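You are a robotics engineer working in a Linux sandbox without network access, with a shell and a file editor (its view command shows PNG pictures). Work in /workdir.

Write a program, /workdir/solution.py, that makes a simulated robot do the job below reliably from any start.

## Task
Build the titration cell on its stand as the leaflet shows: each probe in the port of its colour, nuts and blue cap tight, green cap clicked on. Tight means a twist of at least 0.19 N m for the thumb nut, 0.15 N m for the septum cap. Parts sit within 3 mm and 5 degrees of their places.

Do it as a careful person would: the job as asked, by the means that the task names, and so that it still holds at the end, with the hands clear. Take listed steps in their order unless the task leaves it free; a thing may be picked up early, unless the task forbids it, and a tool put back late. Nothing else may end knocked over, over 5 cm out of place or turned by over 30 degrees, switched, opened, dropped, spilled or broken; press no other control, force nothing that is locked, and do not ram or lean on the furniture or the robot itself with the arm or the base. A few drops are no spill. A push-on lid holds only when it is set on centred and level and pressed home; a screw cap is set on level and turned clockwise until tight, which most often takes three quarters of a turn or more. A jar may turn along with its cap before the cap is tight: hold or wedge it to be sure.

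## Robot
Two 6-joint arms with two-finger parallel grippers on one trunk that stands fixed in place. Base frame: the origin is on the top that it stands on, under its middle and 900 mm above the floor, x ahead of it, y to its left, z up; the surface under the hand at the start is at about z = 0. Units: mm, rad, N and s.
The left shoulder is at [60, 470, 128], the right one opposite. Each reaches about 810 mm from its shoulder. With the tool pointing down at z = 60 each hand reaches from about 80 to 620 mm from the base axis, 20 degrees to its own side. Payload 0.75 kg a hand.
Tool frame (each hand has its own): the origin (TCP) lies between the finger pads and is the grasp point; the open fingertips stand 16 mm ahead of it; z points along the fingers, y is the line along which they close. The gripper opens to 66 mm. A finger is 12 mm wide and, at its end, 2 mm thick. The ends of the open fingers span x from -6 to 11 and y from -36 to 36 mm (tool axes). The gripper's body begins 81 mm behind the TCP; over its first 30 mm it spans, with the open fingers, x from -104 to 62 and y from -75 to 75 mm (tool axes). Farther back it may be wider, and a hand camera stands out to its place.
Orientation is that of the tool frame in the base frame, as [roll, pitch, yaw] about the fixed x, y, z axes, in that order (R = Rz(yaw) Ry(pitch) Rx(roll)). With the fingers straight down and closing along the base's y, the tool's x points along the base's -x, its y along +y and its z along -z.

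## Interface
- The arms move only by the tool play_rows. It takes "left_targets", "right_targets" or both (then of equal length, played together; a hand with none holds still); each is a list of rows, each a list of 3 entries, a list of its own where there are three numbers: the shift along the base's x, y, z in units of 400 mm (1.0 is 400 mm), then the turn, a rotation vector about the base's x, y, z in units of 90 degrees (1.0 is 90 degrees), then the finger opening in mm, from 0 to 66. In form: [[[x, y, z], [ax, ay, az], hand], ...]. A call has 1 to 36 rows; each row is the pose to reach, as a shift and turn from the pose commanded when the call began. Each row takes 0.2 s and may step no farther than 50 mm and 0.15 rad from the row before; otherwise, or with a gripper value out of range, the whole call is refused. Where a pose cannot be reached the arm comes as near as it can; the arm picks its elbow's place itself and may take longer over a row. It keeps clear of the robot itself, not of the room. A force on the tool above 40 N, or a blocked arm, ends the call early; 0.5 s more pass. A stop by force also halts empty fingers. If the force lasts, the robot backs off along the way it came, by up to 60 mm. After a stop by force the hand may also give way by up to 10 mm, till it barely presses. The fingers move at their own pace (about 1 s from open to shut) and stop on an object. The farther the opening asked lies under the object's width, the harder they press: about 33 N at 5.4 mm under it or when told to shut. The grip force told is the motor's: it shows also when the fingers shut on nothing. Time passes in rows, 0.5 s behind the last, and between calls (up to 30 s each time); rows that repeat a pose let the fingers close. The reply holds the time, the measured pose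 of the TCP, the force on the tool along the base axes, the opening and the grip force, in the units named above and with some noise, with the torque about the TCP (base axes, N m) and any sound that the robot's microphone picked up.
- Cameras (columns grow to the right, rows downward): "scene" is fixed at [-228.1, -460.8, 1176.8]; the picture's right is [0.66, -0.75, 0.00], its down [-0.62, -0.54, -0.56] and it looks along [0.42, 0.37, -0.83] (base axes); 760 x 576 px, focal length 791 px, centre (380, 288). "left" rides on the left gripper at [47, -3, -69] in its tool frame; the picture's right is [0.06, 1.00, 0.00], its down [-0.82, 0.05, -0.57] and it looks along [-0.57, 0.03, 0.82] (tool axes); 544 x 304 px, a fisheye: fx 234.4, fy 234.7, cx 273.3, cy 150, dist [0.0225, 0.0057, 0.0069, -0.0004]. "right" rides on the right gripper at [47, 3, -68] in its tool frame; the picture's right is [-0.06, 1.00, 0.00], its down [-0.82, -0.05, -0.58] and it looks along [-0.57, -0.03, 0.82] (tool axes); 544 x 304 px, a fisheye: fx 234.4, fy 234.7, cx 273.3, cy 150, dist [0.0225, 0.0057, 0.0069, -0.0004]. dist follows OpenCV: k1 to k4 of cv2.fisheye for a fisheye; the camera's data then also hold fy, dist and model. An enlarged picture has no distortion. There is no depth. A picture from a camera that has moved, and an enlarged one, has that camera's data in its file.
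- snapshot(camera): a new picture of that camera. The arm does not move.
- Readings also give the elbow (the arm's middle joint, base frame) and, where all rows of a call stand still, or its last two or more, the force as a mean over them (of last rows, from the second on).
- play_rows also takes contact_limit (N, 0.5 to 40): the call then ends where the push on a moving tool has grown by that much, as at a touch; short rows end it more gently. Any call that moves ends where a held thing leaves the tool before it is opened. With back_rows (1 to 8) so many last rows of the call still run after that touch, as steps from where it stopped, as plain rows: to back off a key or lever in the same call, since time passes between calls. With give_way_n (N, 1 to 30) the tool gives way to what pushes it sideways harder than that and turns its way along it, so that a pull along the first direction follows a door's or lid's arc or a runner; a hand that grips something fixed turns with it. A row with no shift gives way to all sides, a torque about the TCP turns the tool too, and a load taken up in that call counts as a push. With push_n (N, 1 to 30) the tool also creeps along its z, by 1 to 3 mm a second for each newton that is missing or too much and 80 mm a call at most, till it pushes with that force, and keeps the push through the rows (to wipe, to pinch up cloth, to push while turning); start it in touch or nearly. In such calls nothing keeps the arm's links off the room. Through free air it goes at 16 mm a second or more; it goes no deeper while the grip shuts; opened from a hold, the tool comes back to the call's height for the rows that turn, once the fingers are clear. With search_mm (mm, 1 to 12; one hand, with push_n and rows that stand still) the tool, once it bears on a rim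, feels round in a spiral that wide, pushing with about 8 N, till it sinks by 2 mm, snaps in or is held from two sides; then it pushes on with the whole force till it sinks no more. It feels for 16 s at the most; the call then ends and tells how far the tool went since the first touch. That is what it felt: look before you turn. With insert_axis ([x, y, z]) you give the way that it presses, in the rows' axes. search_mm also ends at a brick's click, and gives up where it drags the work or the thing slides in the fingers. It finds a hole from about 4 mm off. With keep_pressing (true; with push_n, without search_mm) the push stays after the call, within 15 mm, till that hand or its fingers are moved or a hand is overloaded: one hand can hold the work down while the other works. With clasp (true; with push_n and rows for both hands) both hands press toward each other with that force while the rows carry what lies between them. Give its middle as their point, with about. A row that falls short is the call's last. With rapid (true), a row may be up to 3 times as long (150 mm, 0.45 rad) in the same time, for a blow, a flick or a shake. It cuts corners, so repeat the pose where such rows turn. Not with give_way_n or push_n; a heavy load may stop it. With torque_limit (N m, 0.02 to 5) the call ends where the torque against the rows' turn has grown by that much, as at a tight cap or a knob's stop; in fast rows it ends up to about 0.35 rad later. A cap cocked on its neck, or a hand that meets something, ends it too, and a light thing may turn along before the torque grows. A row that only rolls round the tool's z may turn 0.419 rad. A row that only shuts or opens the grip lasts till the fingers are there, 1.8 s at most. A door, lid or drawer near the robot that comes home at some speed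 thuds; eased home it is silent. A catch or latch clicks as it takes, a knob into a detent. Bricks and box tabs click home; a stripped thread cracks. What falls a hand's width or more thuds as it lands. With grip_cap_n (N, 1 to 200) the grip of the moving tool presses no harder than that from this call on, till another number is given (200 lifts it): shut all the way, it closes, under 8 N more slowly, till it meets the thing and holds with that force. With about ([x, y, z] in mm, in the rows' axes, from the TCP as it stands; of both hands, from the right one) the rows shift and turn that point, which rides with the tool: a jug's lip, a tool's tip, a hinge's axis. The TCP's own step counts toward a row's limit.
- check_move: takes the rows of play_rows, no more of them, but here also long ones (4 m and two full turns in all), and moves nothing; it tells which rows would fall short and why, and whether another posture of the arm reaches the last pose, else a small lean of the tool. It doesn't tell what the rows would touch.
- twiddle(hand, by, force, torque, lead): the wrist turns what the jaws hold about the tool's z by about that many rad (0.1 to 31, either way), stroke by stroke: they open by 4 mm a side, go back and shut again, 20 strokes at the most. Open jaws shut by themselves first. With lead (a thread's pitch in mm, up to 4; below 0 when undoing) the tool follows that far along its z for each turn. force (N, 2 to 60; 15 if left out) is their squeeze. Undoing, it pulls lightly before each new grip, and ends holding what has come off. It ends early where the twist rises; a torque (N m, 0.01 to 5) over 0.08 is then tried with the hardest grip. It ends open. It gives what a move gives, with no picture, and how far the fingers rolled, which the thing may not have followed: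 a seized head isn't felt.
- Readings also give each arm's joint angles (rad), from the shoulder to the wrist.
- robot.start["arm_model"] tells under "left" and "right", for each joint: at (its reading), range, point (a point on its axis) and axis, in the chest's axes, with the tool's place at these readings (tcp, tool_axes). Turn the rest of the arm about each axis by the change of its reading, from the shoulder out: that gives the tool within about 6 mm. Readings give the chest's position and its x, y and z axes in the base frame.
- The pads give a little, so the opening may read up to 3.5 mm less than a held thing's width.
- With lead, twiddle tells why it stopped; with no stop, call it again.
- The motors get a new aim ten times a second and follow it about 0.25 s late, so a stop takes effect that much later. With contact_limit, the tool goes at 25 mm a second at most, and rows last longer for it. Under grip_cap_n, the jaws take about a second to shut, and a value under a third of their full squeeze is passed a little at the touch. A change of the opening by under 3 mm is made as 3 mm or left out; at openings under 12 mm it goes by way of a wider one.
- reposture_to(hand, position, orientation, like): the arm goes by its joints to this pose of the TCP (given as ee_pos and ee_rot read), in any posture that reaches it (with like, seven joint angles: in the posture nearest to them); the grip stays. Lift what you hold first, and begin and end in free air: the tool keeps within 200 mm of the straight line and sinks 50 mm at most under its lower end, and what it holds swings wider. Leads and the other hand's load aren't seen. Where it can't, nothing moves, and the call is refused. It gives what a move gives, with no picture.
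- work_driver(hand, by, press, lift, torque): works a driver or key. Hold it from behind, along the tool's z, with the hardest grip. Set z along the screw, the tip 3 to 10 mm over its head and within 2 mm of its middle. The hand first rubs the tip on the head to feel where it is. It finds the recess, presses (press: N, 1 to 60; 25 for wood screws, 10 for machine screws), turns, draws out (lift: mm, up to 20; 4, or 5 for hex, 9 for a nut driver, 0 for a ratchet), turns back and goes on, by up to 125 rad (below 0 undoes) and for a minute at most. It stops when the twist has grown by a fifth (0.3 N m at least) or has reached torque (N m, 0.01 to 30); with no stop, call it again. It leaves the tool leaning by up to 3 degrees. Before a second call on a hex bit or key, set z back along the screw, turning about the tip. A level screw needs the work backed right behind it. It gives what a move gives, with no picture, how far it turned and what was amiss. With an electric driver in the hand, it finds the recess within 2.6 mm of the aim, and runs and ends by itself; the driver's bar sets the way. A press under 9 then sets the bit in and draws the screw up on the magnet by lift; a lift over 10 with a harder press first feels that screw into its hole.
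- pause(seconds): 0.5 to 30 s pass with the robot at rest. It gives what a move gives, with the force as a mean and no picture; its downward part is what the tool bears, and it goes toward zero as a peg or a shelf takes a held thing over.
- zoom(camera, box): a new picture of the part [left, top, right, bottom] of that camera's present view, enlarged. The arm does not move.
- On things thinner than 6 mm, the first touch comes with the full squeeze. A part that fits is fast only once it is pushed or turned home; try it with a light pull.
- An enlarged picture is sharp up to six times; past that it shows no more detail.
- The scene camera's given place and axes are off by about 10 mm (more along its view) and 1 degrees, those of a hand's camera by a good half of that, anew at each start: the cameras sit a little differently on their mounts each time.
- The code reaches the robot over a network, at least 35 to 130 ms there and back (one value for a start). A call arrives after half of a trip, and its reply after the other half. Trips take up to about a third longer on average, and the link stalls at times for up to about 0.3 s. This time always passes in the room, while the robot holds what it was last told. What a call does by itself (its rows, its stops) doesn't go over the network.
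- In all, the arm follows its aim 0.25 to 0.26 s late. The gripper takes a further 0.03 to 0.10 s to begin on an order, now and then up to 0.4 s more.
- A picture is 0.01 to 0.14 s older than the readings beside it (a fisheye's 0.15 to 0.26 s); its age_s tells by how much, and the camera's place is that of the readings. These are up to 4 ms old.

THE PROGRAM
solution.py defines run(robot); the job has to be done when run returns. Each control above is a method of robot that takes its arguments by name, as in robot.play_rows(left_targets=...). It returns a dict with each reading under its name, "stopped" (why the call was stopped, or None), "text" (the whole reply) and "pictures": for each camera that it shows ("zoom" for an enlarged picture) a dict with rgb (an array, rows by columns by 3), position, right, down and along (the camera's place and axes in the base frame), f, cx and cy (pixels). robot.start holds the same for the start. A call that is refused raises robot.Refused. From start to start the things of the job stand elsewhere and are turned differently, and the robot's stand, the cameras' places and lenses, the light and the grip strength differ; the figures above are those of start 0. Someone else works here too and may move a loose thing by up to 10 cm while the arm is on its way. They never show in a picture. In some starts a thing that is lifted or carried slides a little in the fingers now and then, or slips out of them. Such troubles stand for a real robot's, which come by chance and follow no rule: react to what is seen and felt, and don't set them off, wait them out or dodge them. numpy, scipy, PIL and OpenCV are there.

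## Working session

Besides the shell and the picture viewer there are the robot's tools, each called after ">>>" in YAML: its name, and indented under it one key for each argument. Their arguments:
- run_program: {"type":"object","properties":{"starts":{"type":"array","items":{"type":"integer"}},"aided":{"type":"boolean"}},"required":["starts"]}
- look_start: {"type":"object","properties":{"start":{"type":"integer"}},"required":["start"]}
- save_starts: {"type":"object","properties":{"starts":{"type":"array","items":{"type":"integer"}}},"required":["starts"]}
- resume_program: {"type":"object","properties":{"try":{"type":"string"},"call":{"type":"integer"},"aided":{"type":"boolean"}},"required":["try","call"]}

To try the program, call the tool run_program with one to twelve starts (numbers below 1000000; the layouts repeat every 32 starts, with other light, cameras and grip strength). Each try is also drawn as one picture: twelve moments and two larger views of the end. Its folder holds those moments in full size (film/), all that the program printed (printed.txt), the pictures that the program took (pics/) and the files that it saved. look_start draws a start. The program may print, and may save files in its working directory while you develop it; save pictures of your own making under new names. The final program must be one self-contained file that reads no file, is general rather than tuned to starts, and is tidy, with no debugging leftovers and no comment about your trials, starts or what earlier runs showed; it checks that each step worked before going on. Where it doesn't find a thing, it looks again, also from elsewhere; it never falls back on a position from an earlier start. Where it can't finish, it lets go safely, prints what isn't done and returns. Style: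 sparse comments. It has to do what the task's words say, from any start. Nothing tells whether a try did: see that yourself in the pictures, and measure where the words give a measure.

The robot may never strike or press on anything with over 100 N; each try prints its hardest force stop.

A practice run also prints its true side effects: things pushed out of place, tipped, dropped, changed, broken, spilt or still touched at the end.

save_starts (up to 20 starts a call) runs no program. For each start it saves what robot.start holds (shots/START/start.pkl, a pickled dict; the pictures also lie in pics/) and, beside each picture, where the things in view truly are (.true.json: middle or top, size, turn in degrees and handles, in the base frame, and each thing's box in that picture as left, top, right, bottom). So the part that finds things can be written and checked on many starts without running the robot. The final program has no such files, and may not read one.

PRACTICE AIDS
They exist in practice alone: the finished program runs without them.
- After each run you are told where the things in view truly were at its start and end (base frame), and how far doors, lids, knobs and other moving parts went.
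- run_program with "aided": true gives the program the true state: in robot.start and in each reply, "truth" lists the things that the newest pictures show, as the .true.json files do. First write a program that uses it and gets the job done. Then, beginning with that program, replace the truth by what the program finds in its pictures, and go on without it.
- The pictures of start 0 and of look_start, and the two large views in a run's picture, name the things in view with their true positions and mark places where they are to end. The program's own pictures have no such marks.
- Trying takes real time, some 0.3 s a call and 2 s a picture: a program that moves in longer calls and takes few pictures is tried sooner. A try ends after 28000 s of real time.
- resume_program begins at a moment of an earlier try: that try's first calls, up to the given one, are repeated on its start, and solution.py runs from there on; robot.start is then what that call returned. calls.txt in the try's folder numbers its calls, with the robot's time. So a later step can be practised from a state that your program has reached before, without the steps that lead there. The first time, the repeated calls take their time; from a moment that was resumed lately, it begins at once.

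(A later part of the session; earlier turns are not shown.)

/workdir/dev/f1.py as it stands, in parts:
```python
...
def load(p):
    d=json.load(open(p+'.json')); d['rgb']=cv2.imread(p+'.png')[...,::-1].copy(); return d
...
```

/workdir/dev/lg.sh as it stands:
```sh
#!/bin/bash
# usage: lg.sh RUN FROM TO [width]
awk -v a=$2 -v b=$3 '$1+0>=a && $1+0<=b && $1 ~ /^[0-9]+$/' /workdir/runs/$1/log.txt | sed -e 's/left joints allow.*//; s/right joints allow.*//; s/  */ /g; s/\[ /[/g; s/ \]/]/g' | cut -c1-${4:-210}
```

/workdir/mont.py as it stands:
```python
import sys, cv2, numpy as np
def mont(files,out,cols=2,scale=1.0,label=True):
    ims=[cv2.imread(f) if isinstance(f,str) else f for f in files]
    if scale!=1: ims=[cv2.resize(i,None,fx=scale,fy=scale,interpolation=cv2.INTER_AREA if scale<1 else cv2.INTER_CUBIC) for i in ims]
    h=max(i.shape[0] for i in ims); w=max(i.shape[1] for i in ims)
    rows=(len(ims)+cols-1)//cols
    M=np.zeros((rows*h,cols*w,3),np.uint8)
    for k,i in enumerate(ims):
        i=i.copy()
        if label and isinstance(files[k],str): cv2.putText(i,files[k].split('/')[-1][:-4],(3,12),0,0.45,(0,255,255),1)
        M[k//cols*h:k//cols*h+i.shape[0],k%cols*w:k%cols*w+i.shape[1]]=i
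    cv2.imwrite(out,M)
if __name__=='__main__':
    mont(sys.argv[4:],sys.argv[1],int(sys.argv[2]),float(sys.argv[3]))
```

```bash
cd /workdir && dev/lg.sh 011_start8 66 105 230; python - <<'E'
import pickle
C=pickle.load(open('/workdir/runs/011_start8/calls.pkl','rb'))
for i in range(86,105):
    for u in C[i][2].get('truth',[]):
        if 'cross' in u['name'] or 'glass' in u['name']: print(i+1,u)
E
```

```text
 66 . play l 5 t150 p [290.1 395.2 105.2] F [0.2 0. 3.] w 20.70 0.00 
 67 # l f282 fing99/1 head100/0 seal94/0 glas63/0 sept75/1
 67 glass true [275. 350. 41.] tilt0 z[0.0, 82.0] est-true [3.3 -1. -0.2] | stand e [3.7 -1.4 0.2]
 68 . play l 6 t152 p [289.7 395.1 73.3] F [1. 0.2 2.7] w 20.70 0.10 
 69 . play l 1 t153 p [289.6 394.9 72.2] F [-0.7 0.8 4.9] w 2.50 33.20 
 70 . play l 7 t155 p [289.8 395.4 130.8] F [1.1 0. -4.2] w 2.30 33.90 
 70 PLACE glass [183.76 130.5 36.72]
 71 . play l 23 t160 p [225.5 152.6 238.3] F [-2. 5.3 -4.] w 2.30 33.50 
 72 # l f245 stan64/1 rack100/1!(13) sept100/0 cros87/5 cent26/0!(100) glas25/5!(34) dosi100/2 elec97/7
 72 glass true [181. 132. 207.] tilt0 z[165.0, 248.0] est-true [1.9 -0.7 -0.5] inhand [-0. 0.1 0.2 0.2 -0.2 0.9] | stand e [3.7 -1.6 0.3]
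 73 # l f244 stan61/0 rack100/4!(13) sept100/1 cros91/2 cent28/0!(100) glas30/2!(33) dosi100/2 elec88/0
 73 glass true [181. 132. 207.] tilt0 z[165.0, 248.0] est-true [1.7 -0.9 -0.6] inhand [-0.1 0.1 0.2 0.2 -0.2 1.] | stand e [3.7 -1.6 0.3]
 74 . play l 10 t163 p [227.4 151.7 153.3] F [0.6 -0.7 0.6] w 2.30 33.10 
 75 # l f219 stan71/2 rack100/0 sept100/0 nut46/0!(24) cros88/3 cent30/0!(100) glas39/2 elec100/2
 75 glass true [183. 133. 121.] tilt1 z[80.0, 163.0] est-true [-3.1 -7.2 -1.6] inhand [7.5 -1.3 0.1 2.3 -2.2 0.] | stand e [3.8 -1.7 0.3]
 76 . play l 7 t166 p [231.5 165. 127.5] F [3.9 -5.7 -0.6] w 2.30 32.70 
 77 # l f219 stan60/0 rack100/0 sept100/0 cros82/5 cent34/1!(92) glas33/0 dosi100/0 elec100/0 dryi90/0
 77 glass true [187. 139. 103.] tilt7 z[56.0, 149.0] est-true [-2. -8.3 -1.2] inhand [8. -1.5 -0.1 2.7 -1.7 0.4] | stand e [3.8 -1.7 0.4]
 78 # s f2830 stan72/0 rack100/0 nut92/1 cros70/2 cent35/0!(82) glas15/0!(85)
 78 glass true [187. 139. 103.] tilt7 z[56.0, 149.0] est-true [-2. -8.3 -1.2] inhand [8. -1.5 -0.1 2.7 -1.7 0.4] | stand e [3.8 -1.7 0.4]
 79 . play l 3 t168 p [230.4 165.8 122.5] F [0.2 0.4 1.8] w 2.30 32.50 
 80 . play l 3 t169 p [229.6 165.6 120.8] F [0.6 -1.9 1.5] w 2.30 33.20 
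 81 . play l 5 t170 p [229.5 163.3 111.8] F [-1.4 -1.1 2.2] w 2.30 33.20 
 81 entered 9.96
 82 . play l 5 t172 p [230.7 163.2 105.1] F [1.6 -1.3 13.5] w 2.50 32.90 
 82 seated 3.22
 83 . play l 2 t173 p [229.7 162.8 105.6] F [-0.8 0.4 -1.1] w 2.30 32.80 
 84 . play l 1 t174 p [229.9 163. 105.6] F [1.3 -0.6 0.] w 11.50 0.70 
 85 . play l 11 t177 p [230.6 162.3 235.6] F [1.7 -1. -3.5] w 11.50 0.00 
 86 # l f390 fing96/1 stan71/0 nut93/1 cent44/2!(100) glas26/2!(88) dryi91/0
 86 glass true [181. 133. 79.] tilt0 z[38.0, 120.0] est-true [2.3 -5.4 2.5] | stand e [3.8 -1.8 0.4]
 87 # s f3209 stan72/0 rack100/0!(11) sept98/4 cros74/3 cent32/3!(85) glas61/1
 87 glass true [181. 133. 79.] tilt0 z[38.0, 120.0] est-true [2.2 -4. 2.8] | stand e [3.8 -1.8 0.4]
 87 ended False [0.34 -0.25 4.42 0.67 -1. 4.18]
 87 STEP cross real 297
 87 PICK cross left tilt 0 [359.67 179.37 5.43] cpu 12
 88 . play l 10 t180 p [351.2 187.3 88.7] F [-1.6 0.1 1.8] w 24.40 0.10 
 89 # l f636 fing100/0 cros88/1
 89 cross true [355. 181. 6.] tilt0 z[0.0, 12.0] est-true [4.6 -1.6 -0.6] | stand e [3.8 -1.7 0.4]
 90 . play l 6 t182 p [349.9 187.6 36.8] F [0.5 -0.9 2.1] w 24.40 0.00 
 91 # l f651 fing100/0 cros76/0
 91 cross true [355. 181. 6.] tilt0 z[0.0, 12.0] est-true [4.6 -1.6 -0.6] | stand e [3.8 -1.7 0.4]
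 92 . play l 4 t184 p [349.6 187.5 18.3] F [0.5 -0.8 2.9] w 24.40 0.10 
 93 . play l 1 t185 p [349.1 187.7 18.] F [0.1 0.7 5.6] w 8.70 32.90 
 94 . play l 8 t188 p [350. 187.4 87.9] F [0.6 -1.3 -3.7] w 8.70 32.90 
 94 PLACE cross [183.35 129.04 65.17]
 95 . play l 15 t191 p [176.7 139.1 158.5] F [-0.3 -0.7 3.1] w 8.70 33.30 
 96 # l f559 stan68/2 cent40/5!(76) glas54/3 cros68/7
 96 cross true [182. 130. 147.] tilt1 z[140.0, 153.0] est-true [-0.8 -0.6 -2.7] inhand [-0.1 -0.2 -0.2 -1.7 0.9 -0.7] | stand e [3.7 -1.7 0.5]
 97 . play l 7 t194 p [179.2 139.5 111.8] F [0.7 0.2 3.] w 8.70 32.50 
 98 # l f437 stan65/1 cent42/5!(61) glas69/1 cros61/2
 98 cross true [184. 131. 100.] tilt0 z[93.0, 106.0] est-true [0.2 -1. -2.8] inhand [0.2 -0.3 0.1 -1.5 1. -0.8] | stand e [3.7 -1.7 0.5]
 99 . play l 4 t195 p [178.7 139.6 93.3] F [1.9 -1.3 2.3] w 8.70 33.50 
100 . play l 4 t197 p [178.4 139.7 83.] F [0.4 -0.4 2.7] w 8.70 32.70 
100 seated -0.89
101 . play l 2 t198 p [178.3 139.7 82.9] F [0.5 -0.2 -0.1] w 8.70 33.20 
102 . play l 1 t199 p [178.3 139.7 83.] F [0. 0.7 -1.4] w 17.70 0.00 
103 . play l 7 t201 p [178.9 138.7 156.9] F [0.6 -0.9 -3.7] w 17.70 0.00 
104 # l f502 fing100/2 stan72/0 nut67/1 cent42/4!(87) glas52/3 cros40/3!(100)
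104 cross true [181. 130. 48.] tilt0 z[42.0, 54.0] est-true [2.6 -0.3 20.8] | stand e [3.7 -1.7 0.5]
105 # s f4557 stan73/0 cent39/3!(79) glas46/0 cros41/8!(100)
105 cross true [181. 130. 48.] tilt0 z[42.0, 54.0] est-true [2.6 -0.3 20.8] | stand e [3.7 -1.7 0.5]
105 ended False [0.04 -0.13 0.06 -0.03 -0.14 -0.83]
105 STEP seal ring real 349
105 PICK seal ring left tilt 0 [222.9 501.77 5.94] cpu 13
87 {'name': 'glass titration cell', 'centre': [181.0, 133.0, 79.0], 'size': [94.0, 94.0, 82.0], 'yaw': -139.0, 'tilt': 0, 'foot_top_z': [38.0, 120.0]}
87 {'name': 'stirring cross', 'centre': [355.0, 181.0, 6.0], 'size': [38.0, 38.0, 12.0], 'yaw': -124.0, 'tilt': 0, 'foot_top_z': [0.0, 12.0]}
88 {'name': 'glass titration cell', 'centre': [181.0, 133.0, 79.0], 'size': [94.0, 94.0, 82.0], 'yaw': -139.0, 'tilt': 0, 'foot_top_z': [38.0, 120.0]}
88 {'name': 'stirring cross', 'centre': [355.0, 181.0, 6.0], 'size': [38.0, 38.0, 12.0], 'yaw': -124.0, 'tilt': 0, 'foot_top_z': [0.0, 12.0]}
89 {'name': 'glass titration cell', 'centre': [181.0, 133.0, 79.0], 'size': [94.0, 94.0, 82.0], 'yaw': -139.0, 'tilt': 0, 'foot_top_z': [38.0, 120.0]}
89 {'name': 'stirring cross', 'centre': [355.0, 181.0, 6.0], 'size': [38.0, 38.0, 12.0], 'yaw': -124.0, 'tilt': 0, 'foot_top_z': [0.0, 12.0]}
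90 {'name': 'glass titration cell', 'centre': [181.0, 133.0, 79.0], 'size': [94.0, 94.0, 82.0], 'yaw': -139.0, 'tilt': 0, 'foot_top_z': [38.0, 120.0]}
90 {'name': 'stirring cross', 'centre': [355.0, 181.0, 6.0], 'size': [38.0, 38.0, 12.0], 'yaw': -124.0, 'tilt': 0, 'foot_top_z': [0.0, 12.0]}
91 {'name': 'glass titration cell', 'centre': [181.0, 133.0, 79.0], 'size': [94.0, 94.0, 82.0], 'yaw': -139.0, 'tilt': 0, 'foot_top_z': [38.0, 120.0]}
91 {'name': 'stirring cross', 'centre': [355.0, 181.0, 6.0], 'size': [38.0, 38.0, 12.0], 'yaw': -124.0, 'tilt': 0, 'foot_top_z': [0.0, 12.0]}
92 {'name': 'glass titration cell', 'centre': [181.0, 133.0, 79.0], 'size': [94.0, 94.0, 82.0], 'yaw': -139.0, 'tilt': 0, 'foot_top_z': [38.0, 120.0]}
92 {'name': 'stirring cross', 'centre': [357.0, 180.0, 6.0], 'size': [38.0, 38.0, 12.0], 'yaw': -124.0, 'tilt': 0, 'foot_top_z': [0.0, 12.0]}
93 {'name': 'glass titration cell', 'centre': [181.0, 133.0, 79.0], 'size': [94.0, 94.0, 82.0], 'yaw': -139.0, 'tilt': 0, 'foot_top_z': [38.0, 120.0]}
93 {'name': 'stirring cross', 'centre': [357.0, 181.0, 6.0], 'size': [38.0, 38.0, 12.0], 'yaw': -124.0, 'tilt': 0, 'foot_top_z': [0.0, 12.0]}
94 {'name': 'glass titration cell', 'centre': [181.0, 133.0, 79.0], 'size': [94.0, 94.0, 82.0], 'yaw': -139.0, 'tilt': 0, 'foot_top_z': [38.0, 120.0]}
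94 {'name': 'stirring cross', 'centre': [358.0, 180.0, 76.0], 'size': [38.0, 38.0, 12.0], 'yaw': -124.0, 'tilt': 0, 'foot_top_z': [70.0, 82.0]}
95 {'name': 'glass titration cell', 'centre': [181.0, 133.0, 79.0], 'size': [94.0, 94.0, 82.0], 'yaw': -139.0, 'tilt': 0, 'foot_top_z': [38.0, 120.0]}
95 {'name': 'stirring cross', 'centre': [182.0, 130.0, 147.0], 'size': [38.0, 38.0, 12.0], 'yaw': -133.0, 'tilt': 1, 'foot_top_z': [140.0, 153.0]}
96 {'name': 'glass titration cell', 'centre': [181.0, 133.0, 79.0], 'size': [94.0, 94.0, 82.0], 'yaw': -139.0, 'tilt': 0, 'foot_top_z': [38.0, 120.0]}
96 {'name': 'stirring cross', 'centre': [182.0, 130.0, 147.0], 'size': [38.0, 38.0, 12.0], 'yaw': -133.0, 'tilt': 1, 'foot_top_z': [140.0, 153.0]}
97 {'name': 'glass titration cell', 'centre': [181.0, 133.0, 79.0], 'size': [94.0, 94.0, 82.0], 'yaw': -139.0, 'tilt': 0, 'foot_top_z': [38.0, 120.0]}
97 {'name': 'stirring cross', 'centre': [184.0, 131.0, 100.0], 'size': [38.0, 38.0, 12.0], 'yaw': -133.0, 'tilt': 0, 'foot_top_z': [94.0, 106.0]}
98 {'name': 'glass titration cell', 'centre': [181.0, 133.0, 79.0], 'size': [94.0, 94.0, 82.0], 'yaw': -139.0, 'tilt': 0, 'foot_top_z': [38.0, 120.0]}
98 {'name': 'stirring cross', 'centre': [184.0, 131.0, 100.0], 'size': [38.0, 38.0, 12.0], 'yaw': -133.0, 'tilt': 0, 'foot_top_z': [93.0, 106.0]}
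99 {'name': 'glass titration cell', 'centre': [181.0, 133.0, 79.0], 'size': [94.0, 94.0, 82.0], 'yaw': -139.0, 'tilt': 0, 'foot_top_z': [38.0, 120.0]}
99 {'name': 'stirring cross', 'centre': [184.0, 131.0, 81.0], 'size': [38.0, 38.0, 12.0], 'yaw': -134.0, 'tilt': 1, 'foot_top_z': [75.0, 88.0]}
100 {'name': 'glass titration cell', 'centre': [181.0, 133.0, 79.0], 'size': [94.0, 94.0, 82.0], 'yaw': -139.0, 'tilt': 0, 'foot_top_z': [38.0, 120.0]}
100 {'name': 'stirring cross', 'centre': [183.0, 131.0, 71.0], 'size': [38.0, 38.0, 12.0], 'yaw': -134.0, 'tilt': 1, 'foot_top_z': [65.0, 78.0]}
101 {'name': 'glass titration cell', 'centre': [181.0, 133.0, 79.0], 'size': [94.0, 94.0, 82.0], 'yaw': -139.0, 'tilt': 0, 'foot_top_z': [38.0, 120.0]}
101 {'name': 'stirring cross', 'centre': [183.0, 131.0, 71.0], 'size': [38.0, 38.0, 12.0], 'yaw': -134.0, 'tilt': 1, 'foot_top_z': [65.0, 78.0]}
102 {'name': 'glass titration cell', 'centre': [181.0, 133.0, 79.0], 'size': [94.0, 94.0, 82.0], 'yaw': -139.0, 'tilt': 0, 'foot_top_z': [38.0, 120.0]}
102 {'name': 'stirring cross', 'centre': [181.0, 130.0, 48.0], 'size': [38.0, 38.0, 12.0], 'yaw': -134.0, 'tilt': 0, 'foot_top_z': [42.0, 54.0]}
103 {'name': 'glass titration cell', 'centre': [181.0, 133.0, 79.0], 'size': [94.0, 94.0, 82.0], 'yaw': -139.0, 'tilt': 0, 'foot_top_z': [38.0, 120.0]}
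103 {'name': 'stirring cross', 'centre': [181.0, 130.0, 48.0], 'size': [38.0, 38.0, 12.0], 'yaw': -134.0, 'tilt': 0, 'foot_top_z': [42.0, 54.0]}
104 {'name': 'glass titration cell', 'centre': [181.0, 133.0, 79.0], 'size': [94.0, 94.0, 82.0], 'yaw': -139.0, 'tilt': 0, 'foot_top_z': [38.0, 120.0]}
104 {'name': 'stirring cross', 'centre': [181.0, 130.0, 48.0], 'size': [38.0, 38.0, 12.0], 'yaw': -134.0, 'tilt': 0, 'foot_top_z': [42.0, 54.0]}
105 {'name': 'glass titration cell', 'centre': [181.0, 133.0, 79.0], 'size': [94.0, 94.0, 82.0], 'yaw': -139.0, 'tilt': 0, 'foot_top_z': [38.0, 120.0]}
105 {'name': 'stirring cross', 'centre': [181.0, 130.0, 48.0], 'size': [38.0, 38.0, 12.0], 'yaw': -134.0, 'tilt': 0, 'foot_top_z': [42.0, 54.0]}
```

```bash
cd /workdir && dev/lg.sh 011_start8 48 62 200 | grep -v '\. play' ; python - <<'E'
import sys; sys.path.insert(0,'/workdir')
import cv2
from mont import mont
mont([cv2.imread('/workdir/runs/011_start8/ov/%03d.jpg'%n) for n in (61,62,75,86,87,104)],'/workdir/tmp/a.png',3,.85)
E
```

```text
 48 # l f311 stan77/5 rack77/5 cent94/1
 48 centring ring true [181. 135. 172.] tilt1 z[164.0, 181.0] est-true [3.5 -0.5 -0.9] inhand [0.7 -0.6 -0.1 -0.1 -0. 2.] | stand e [3.8 -1.1 0.]
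 50 # l f268 stan79/2 nut86/4 cent96/0
 50 centring ring true [182. 133. 80.] tilt0 z[72.0, 88.0] est-true [3.1 -1. -1.5] inhand [0.8 -0.6 -0.2 -0.1 -0. 2.] | stand e [3.8 -1.1 0.1]
 52 # l f219 stan84/3 nut52/4!(90) cent83/0
 52 centring ring true [180. 133. 62.] tilt0 z[54.0, 70.0] est-true [4.1 -0.5 -1.9] inhand [0.8 -0.6 -0.2 -0.1 -0. 2.] | stand e [3.8 -1.2 0.1]
 53 # s f3452 stan80/1 cros69/10 cent90/0
 53 centring ring true [180. 134. 62.] tilt0 z[54.0, 70.0] est-true [4. -1.5 -1.8] inhand [0.8 -0.5 -0.2 -0.1 -0. 2.] | stand e [3.7 -1.2 0.2]
 56 entered -0.11
 57 seated -0.16
 61 # l f411 fing88/1 stan75/1 rack100/2!(7) nut88/3 cent73/0
 61 centring ring true [181. 132. 46.] tilt0 z[38.0, 54.0] est-true [3.6 -1.4 -1.2] | stand e [3.7 -1.3 0.2]
 62 # s f3326 stan77/1 rack100/0!(11) cros71/5 cent70/1
 62 centring ring true [181. 132. 46.] tilt0 z[38.0, 54.0] est-true [3.4 -1.5 -1.2] | stand e [3.7 -1.3 0.2]
 62 ended True [0.17 0.1 0.07 0.1 0.66 0.05]
 62 STEP glass real 220
 62 PICK glass left tilt 0 [278.5 349.58 40.66] cpu 11
```

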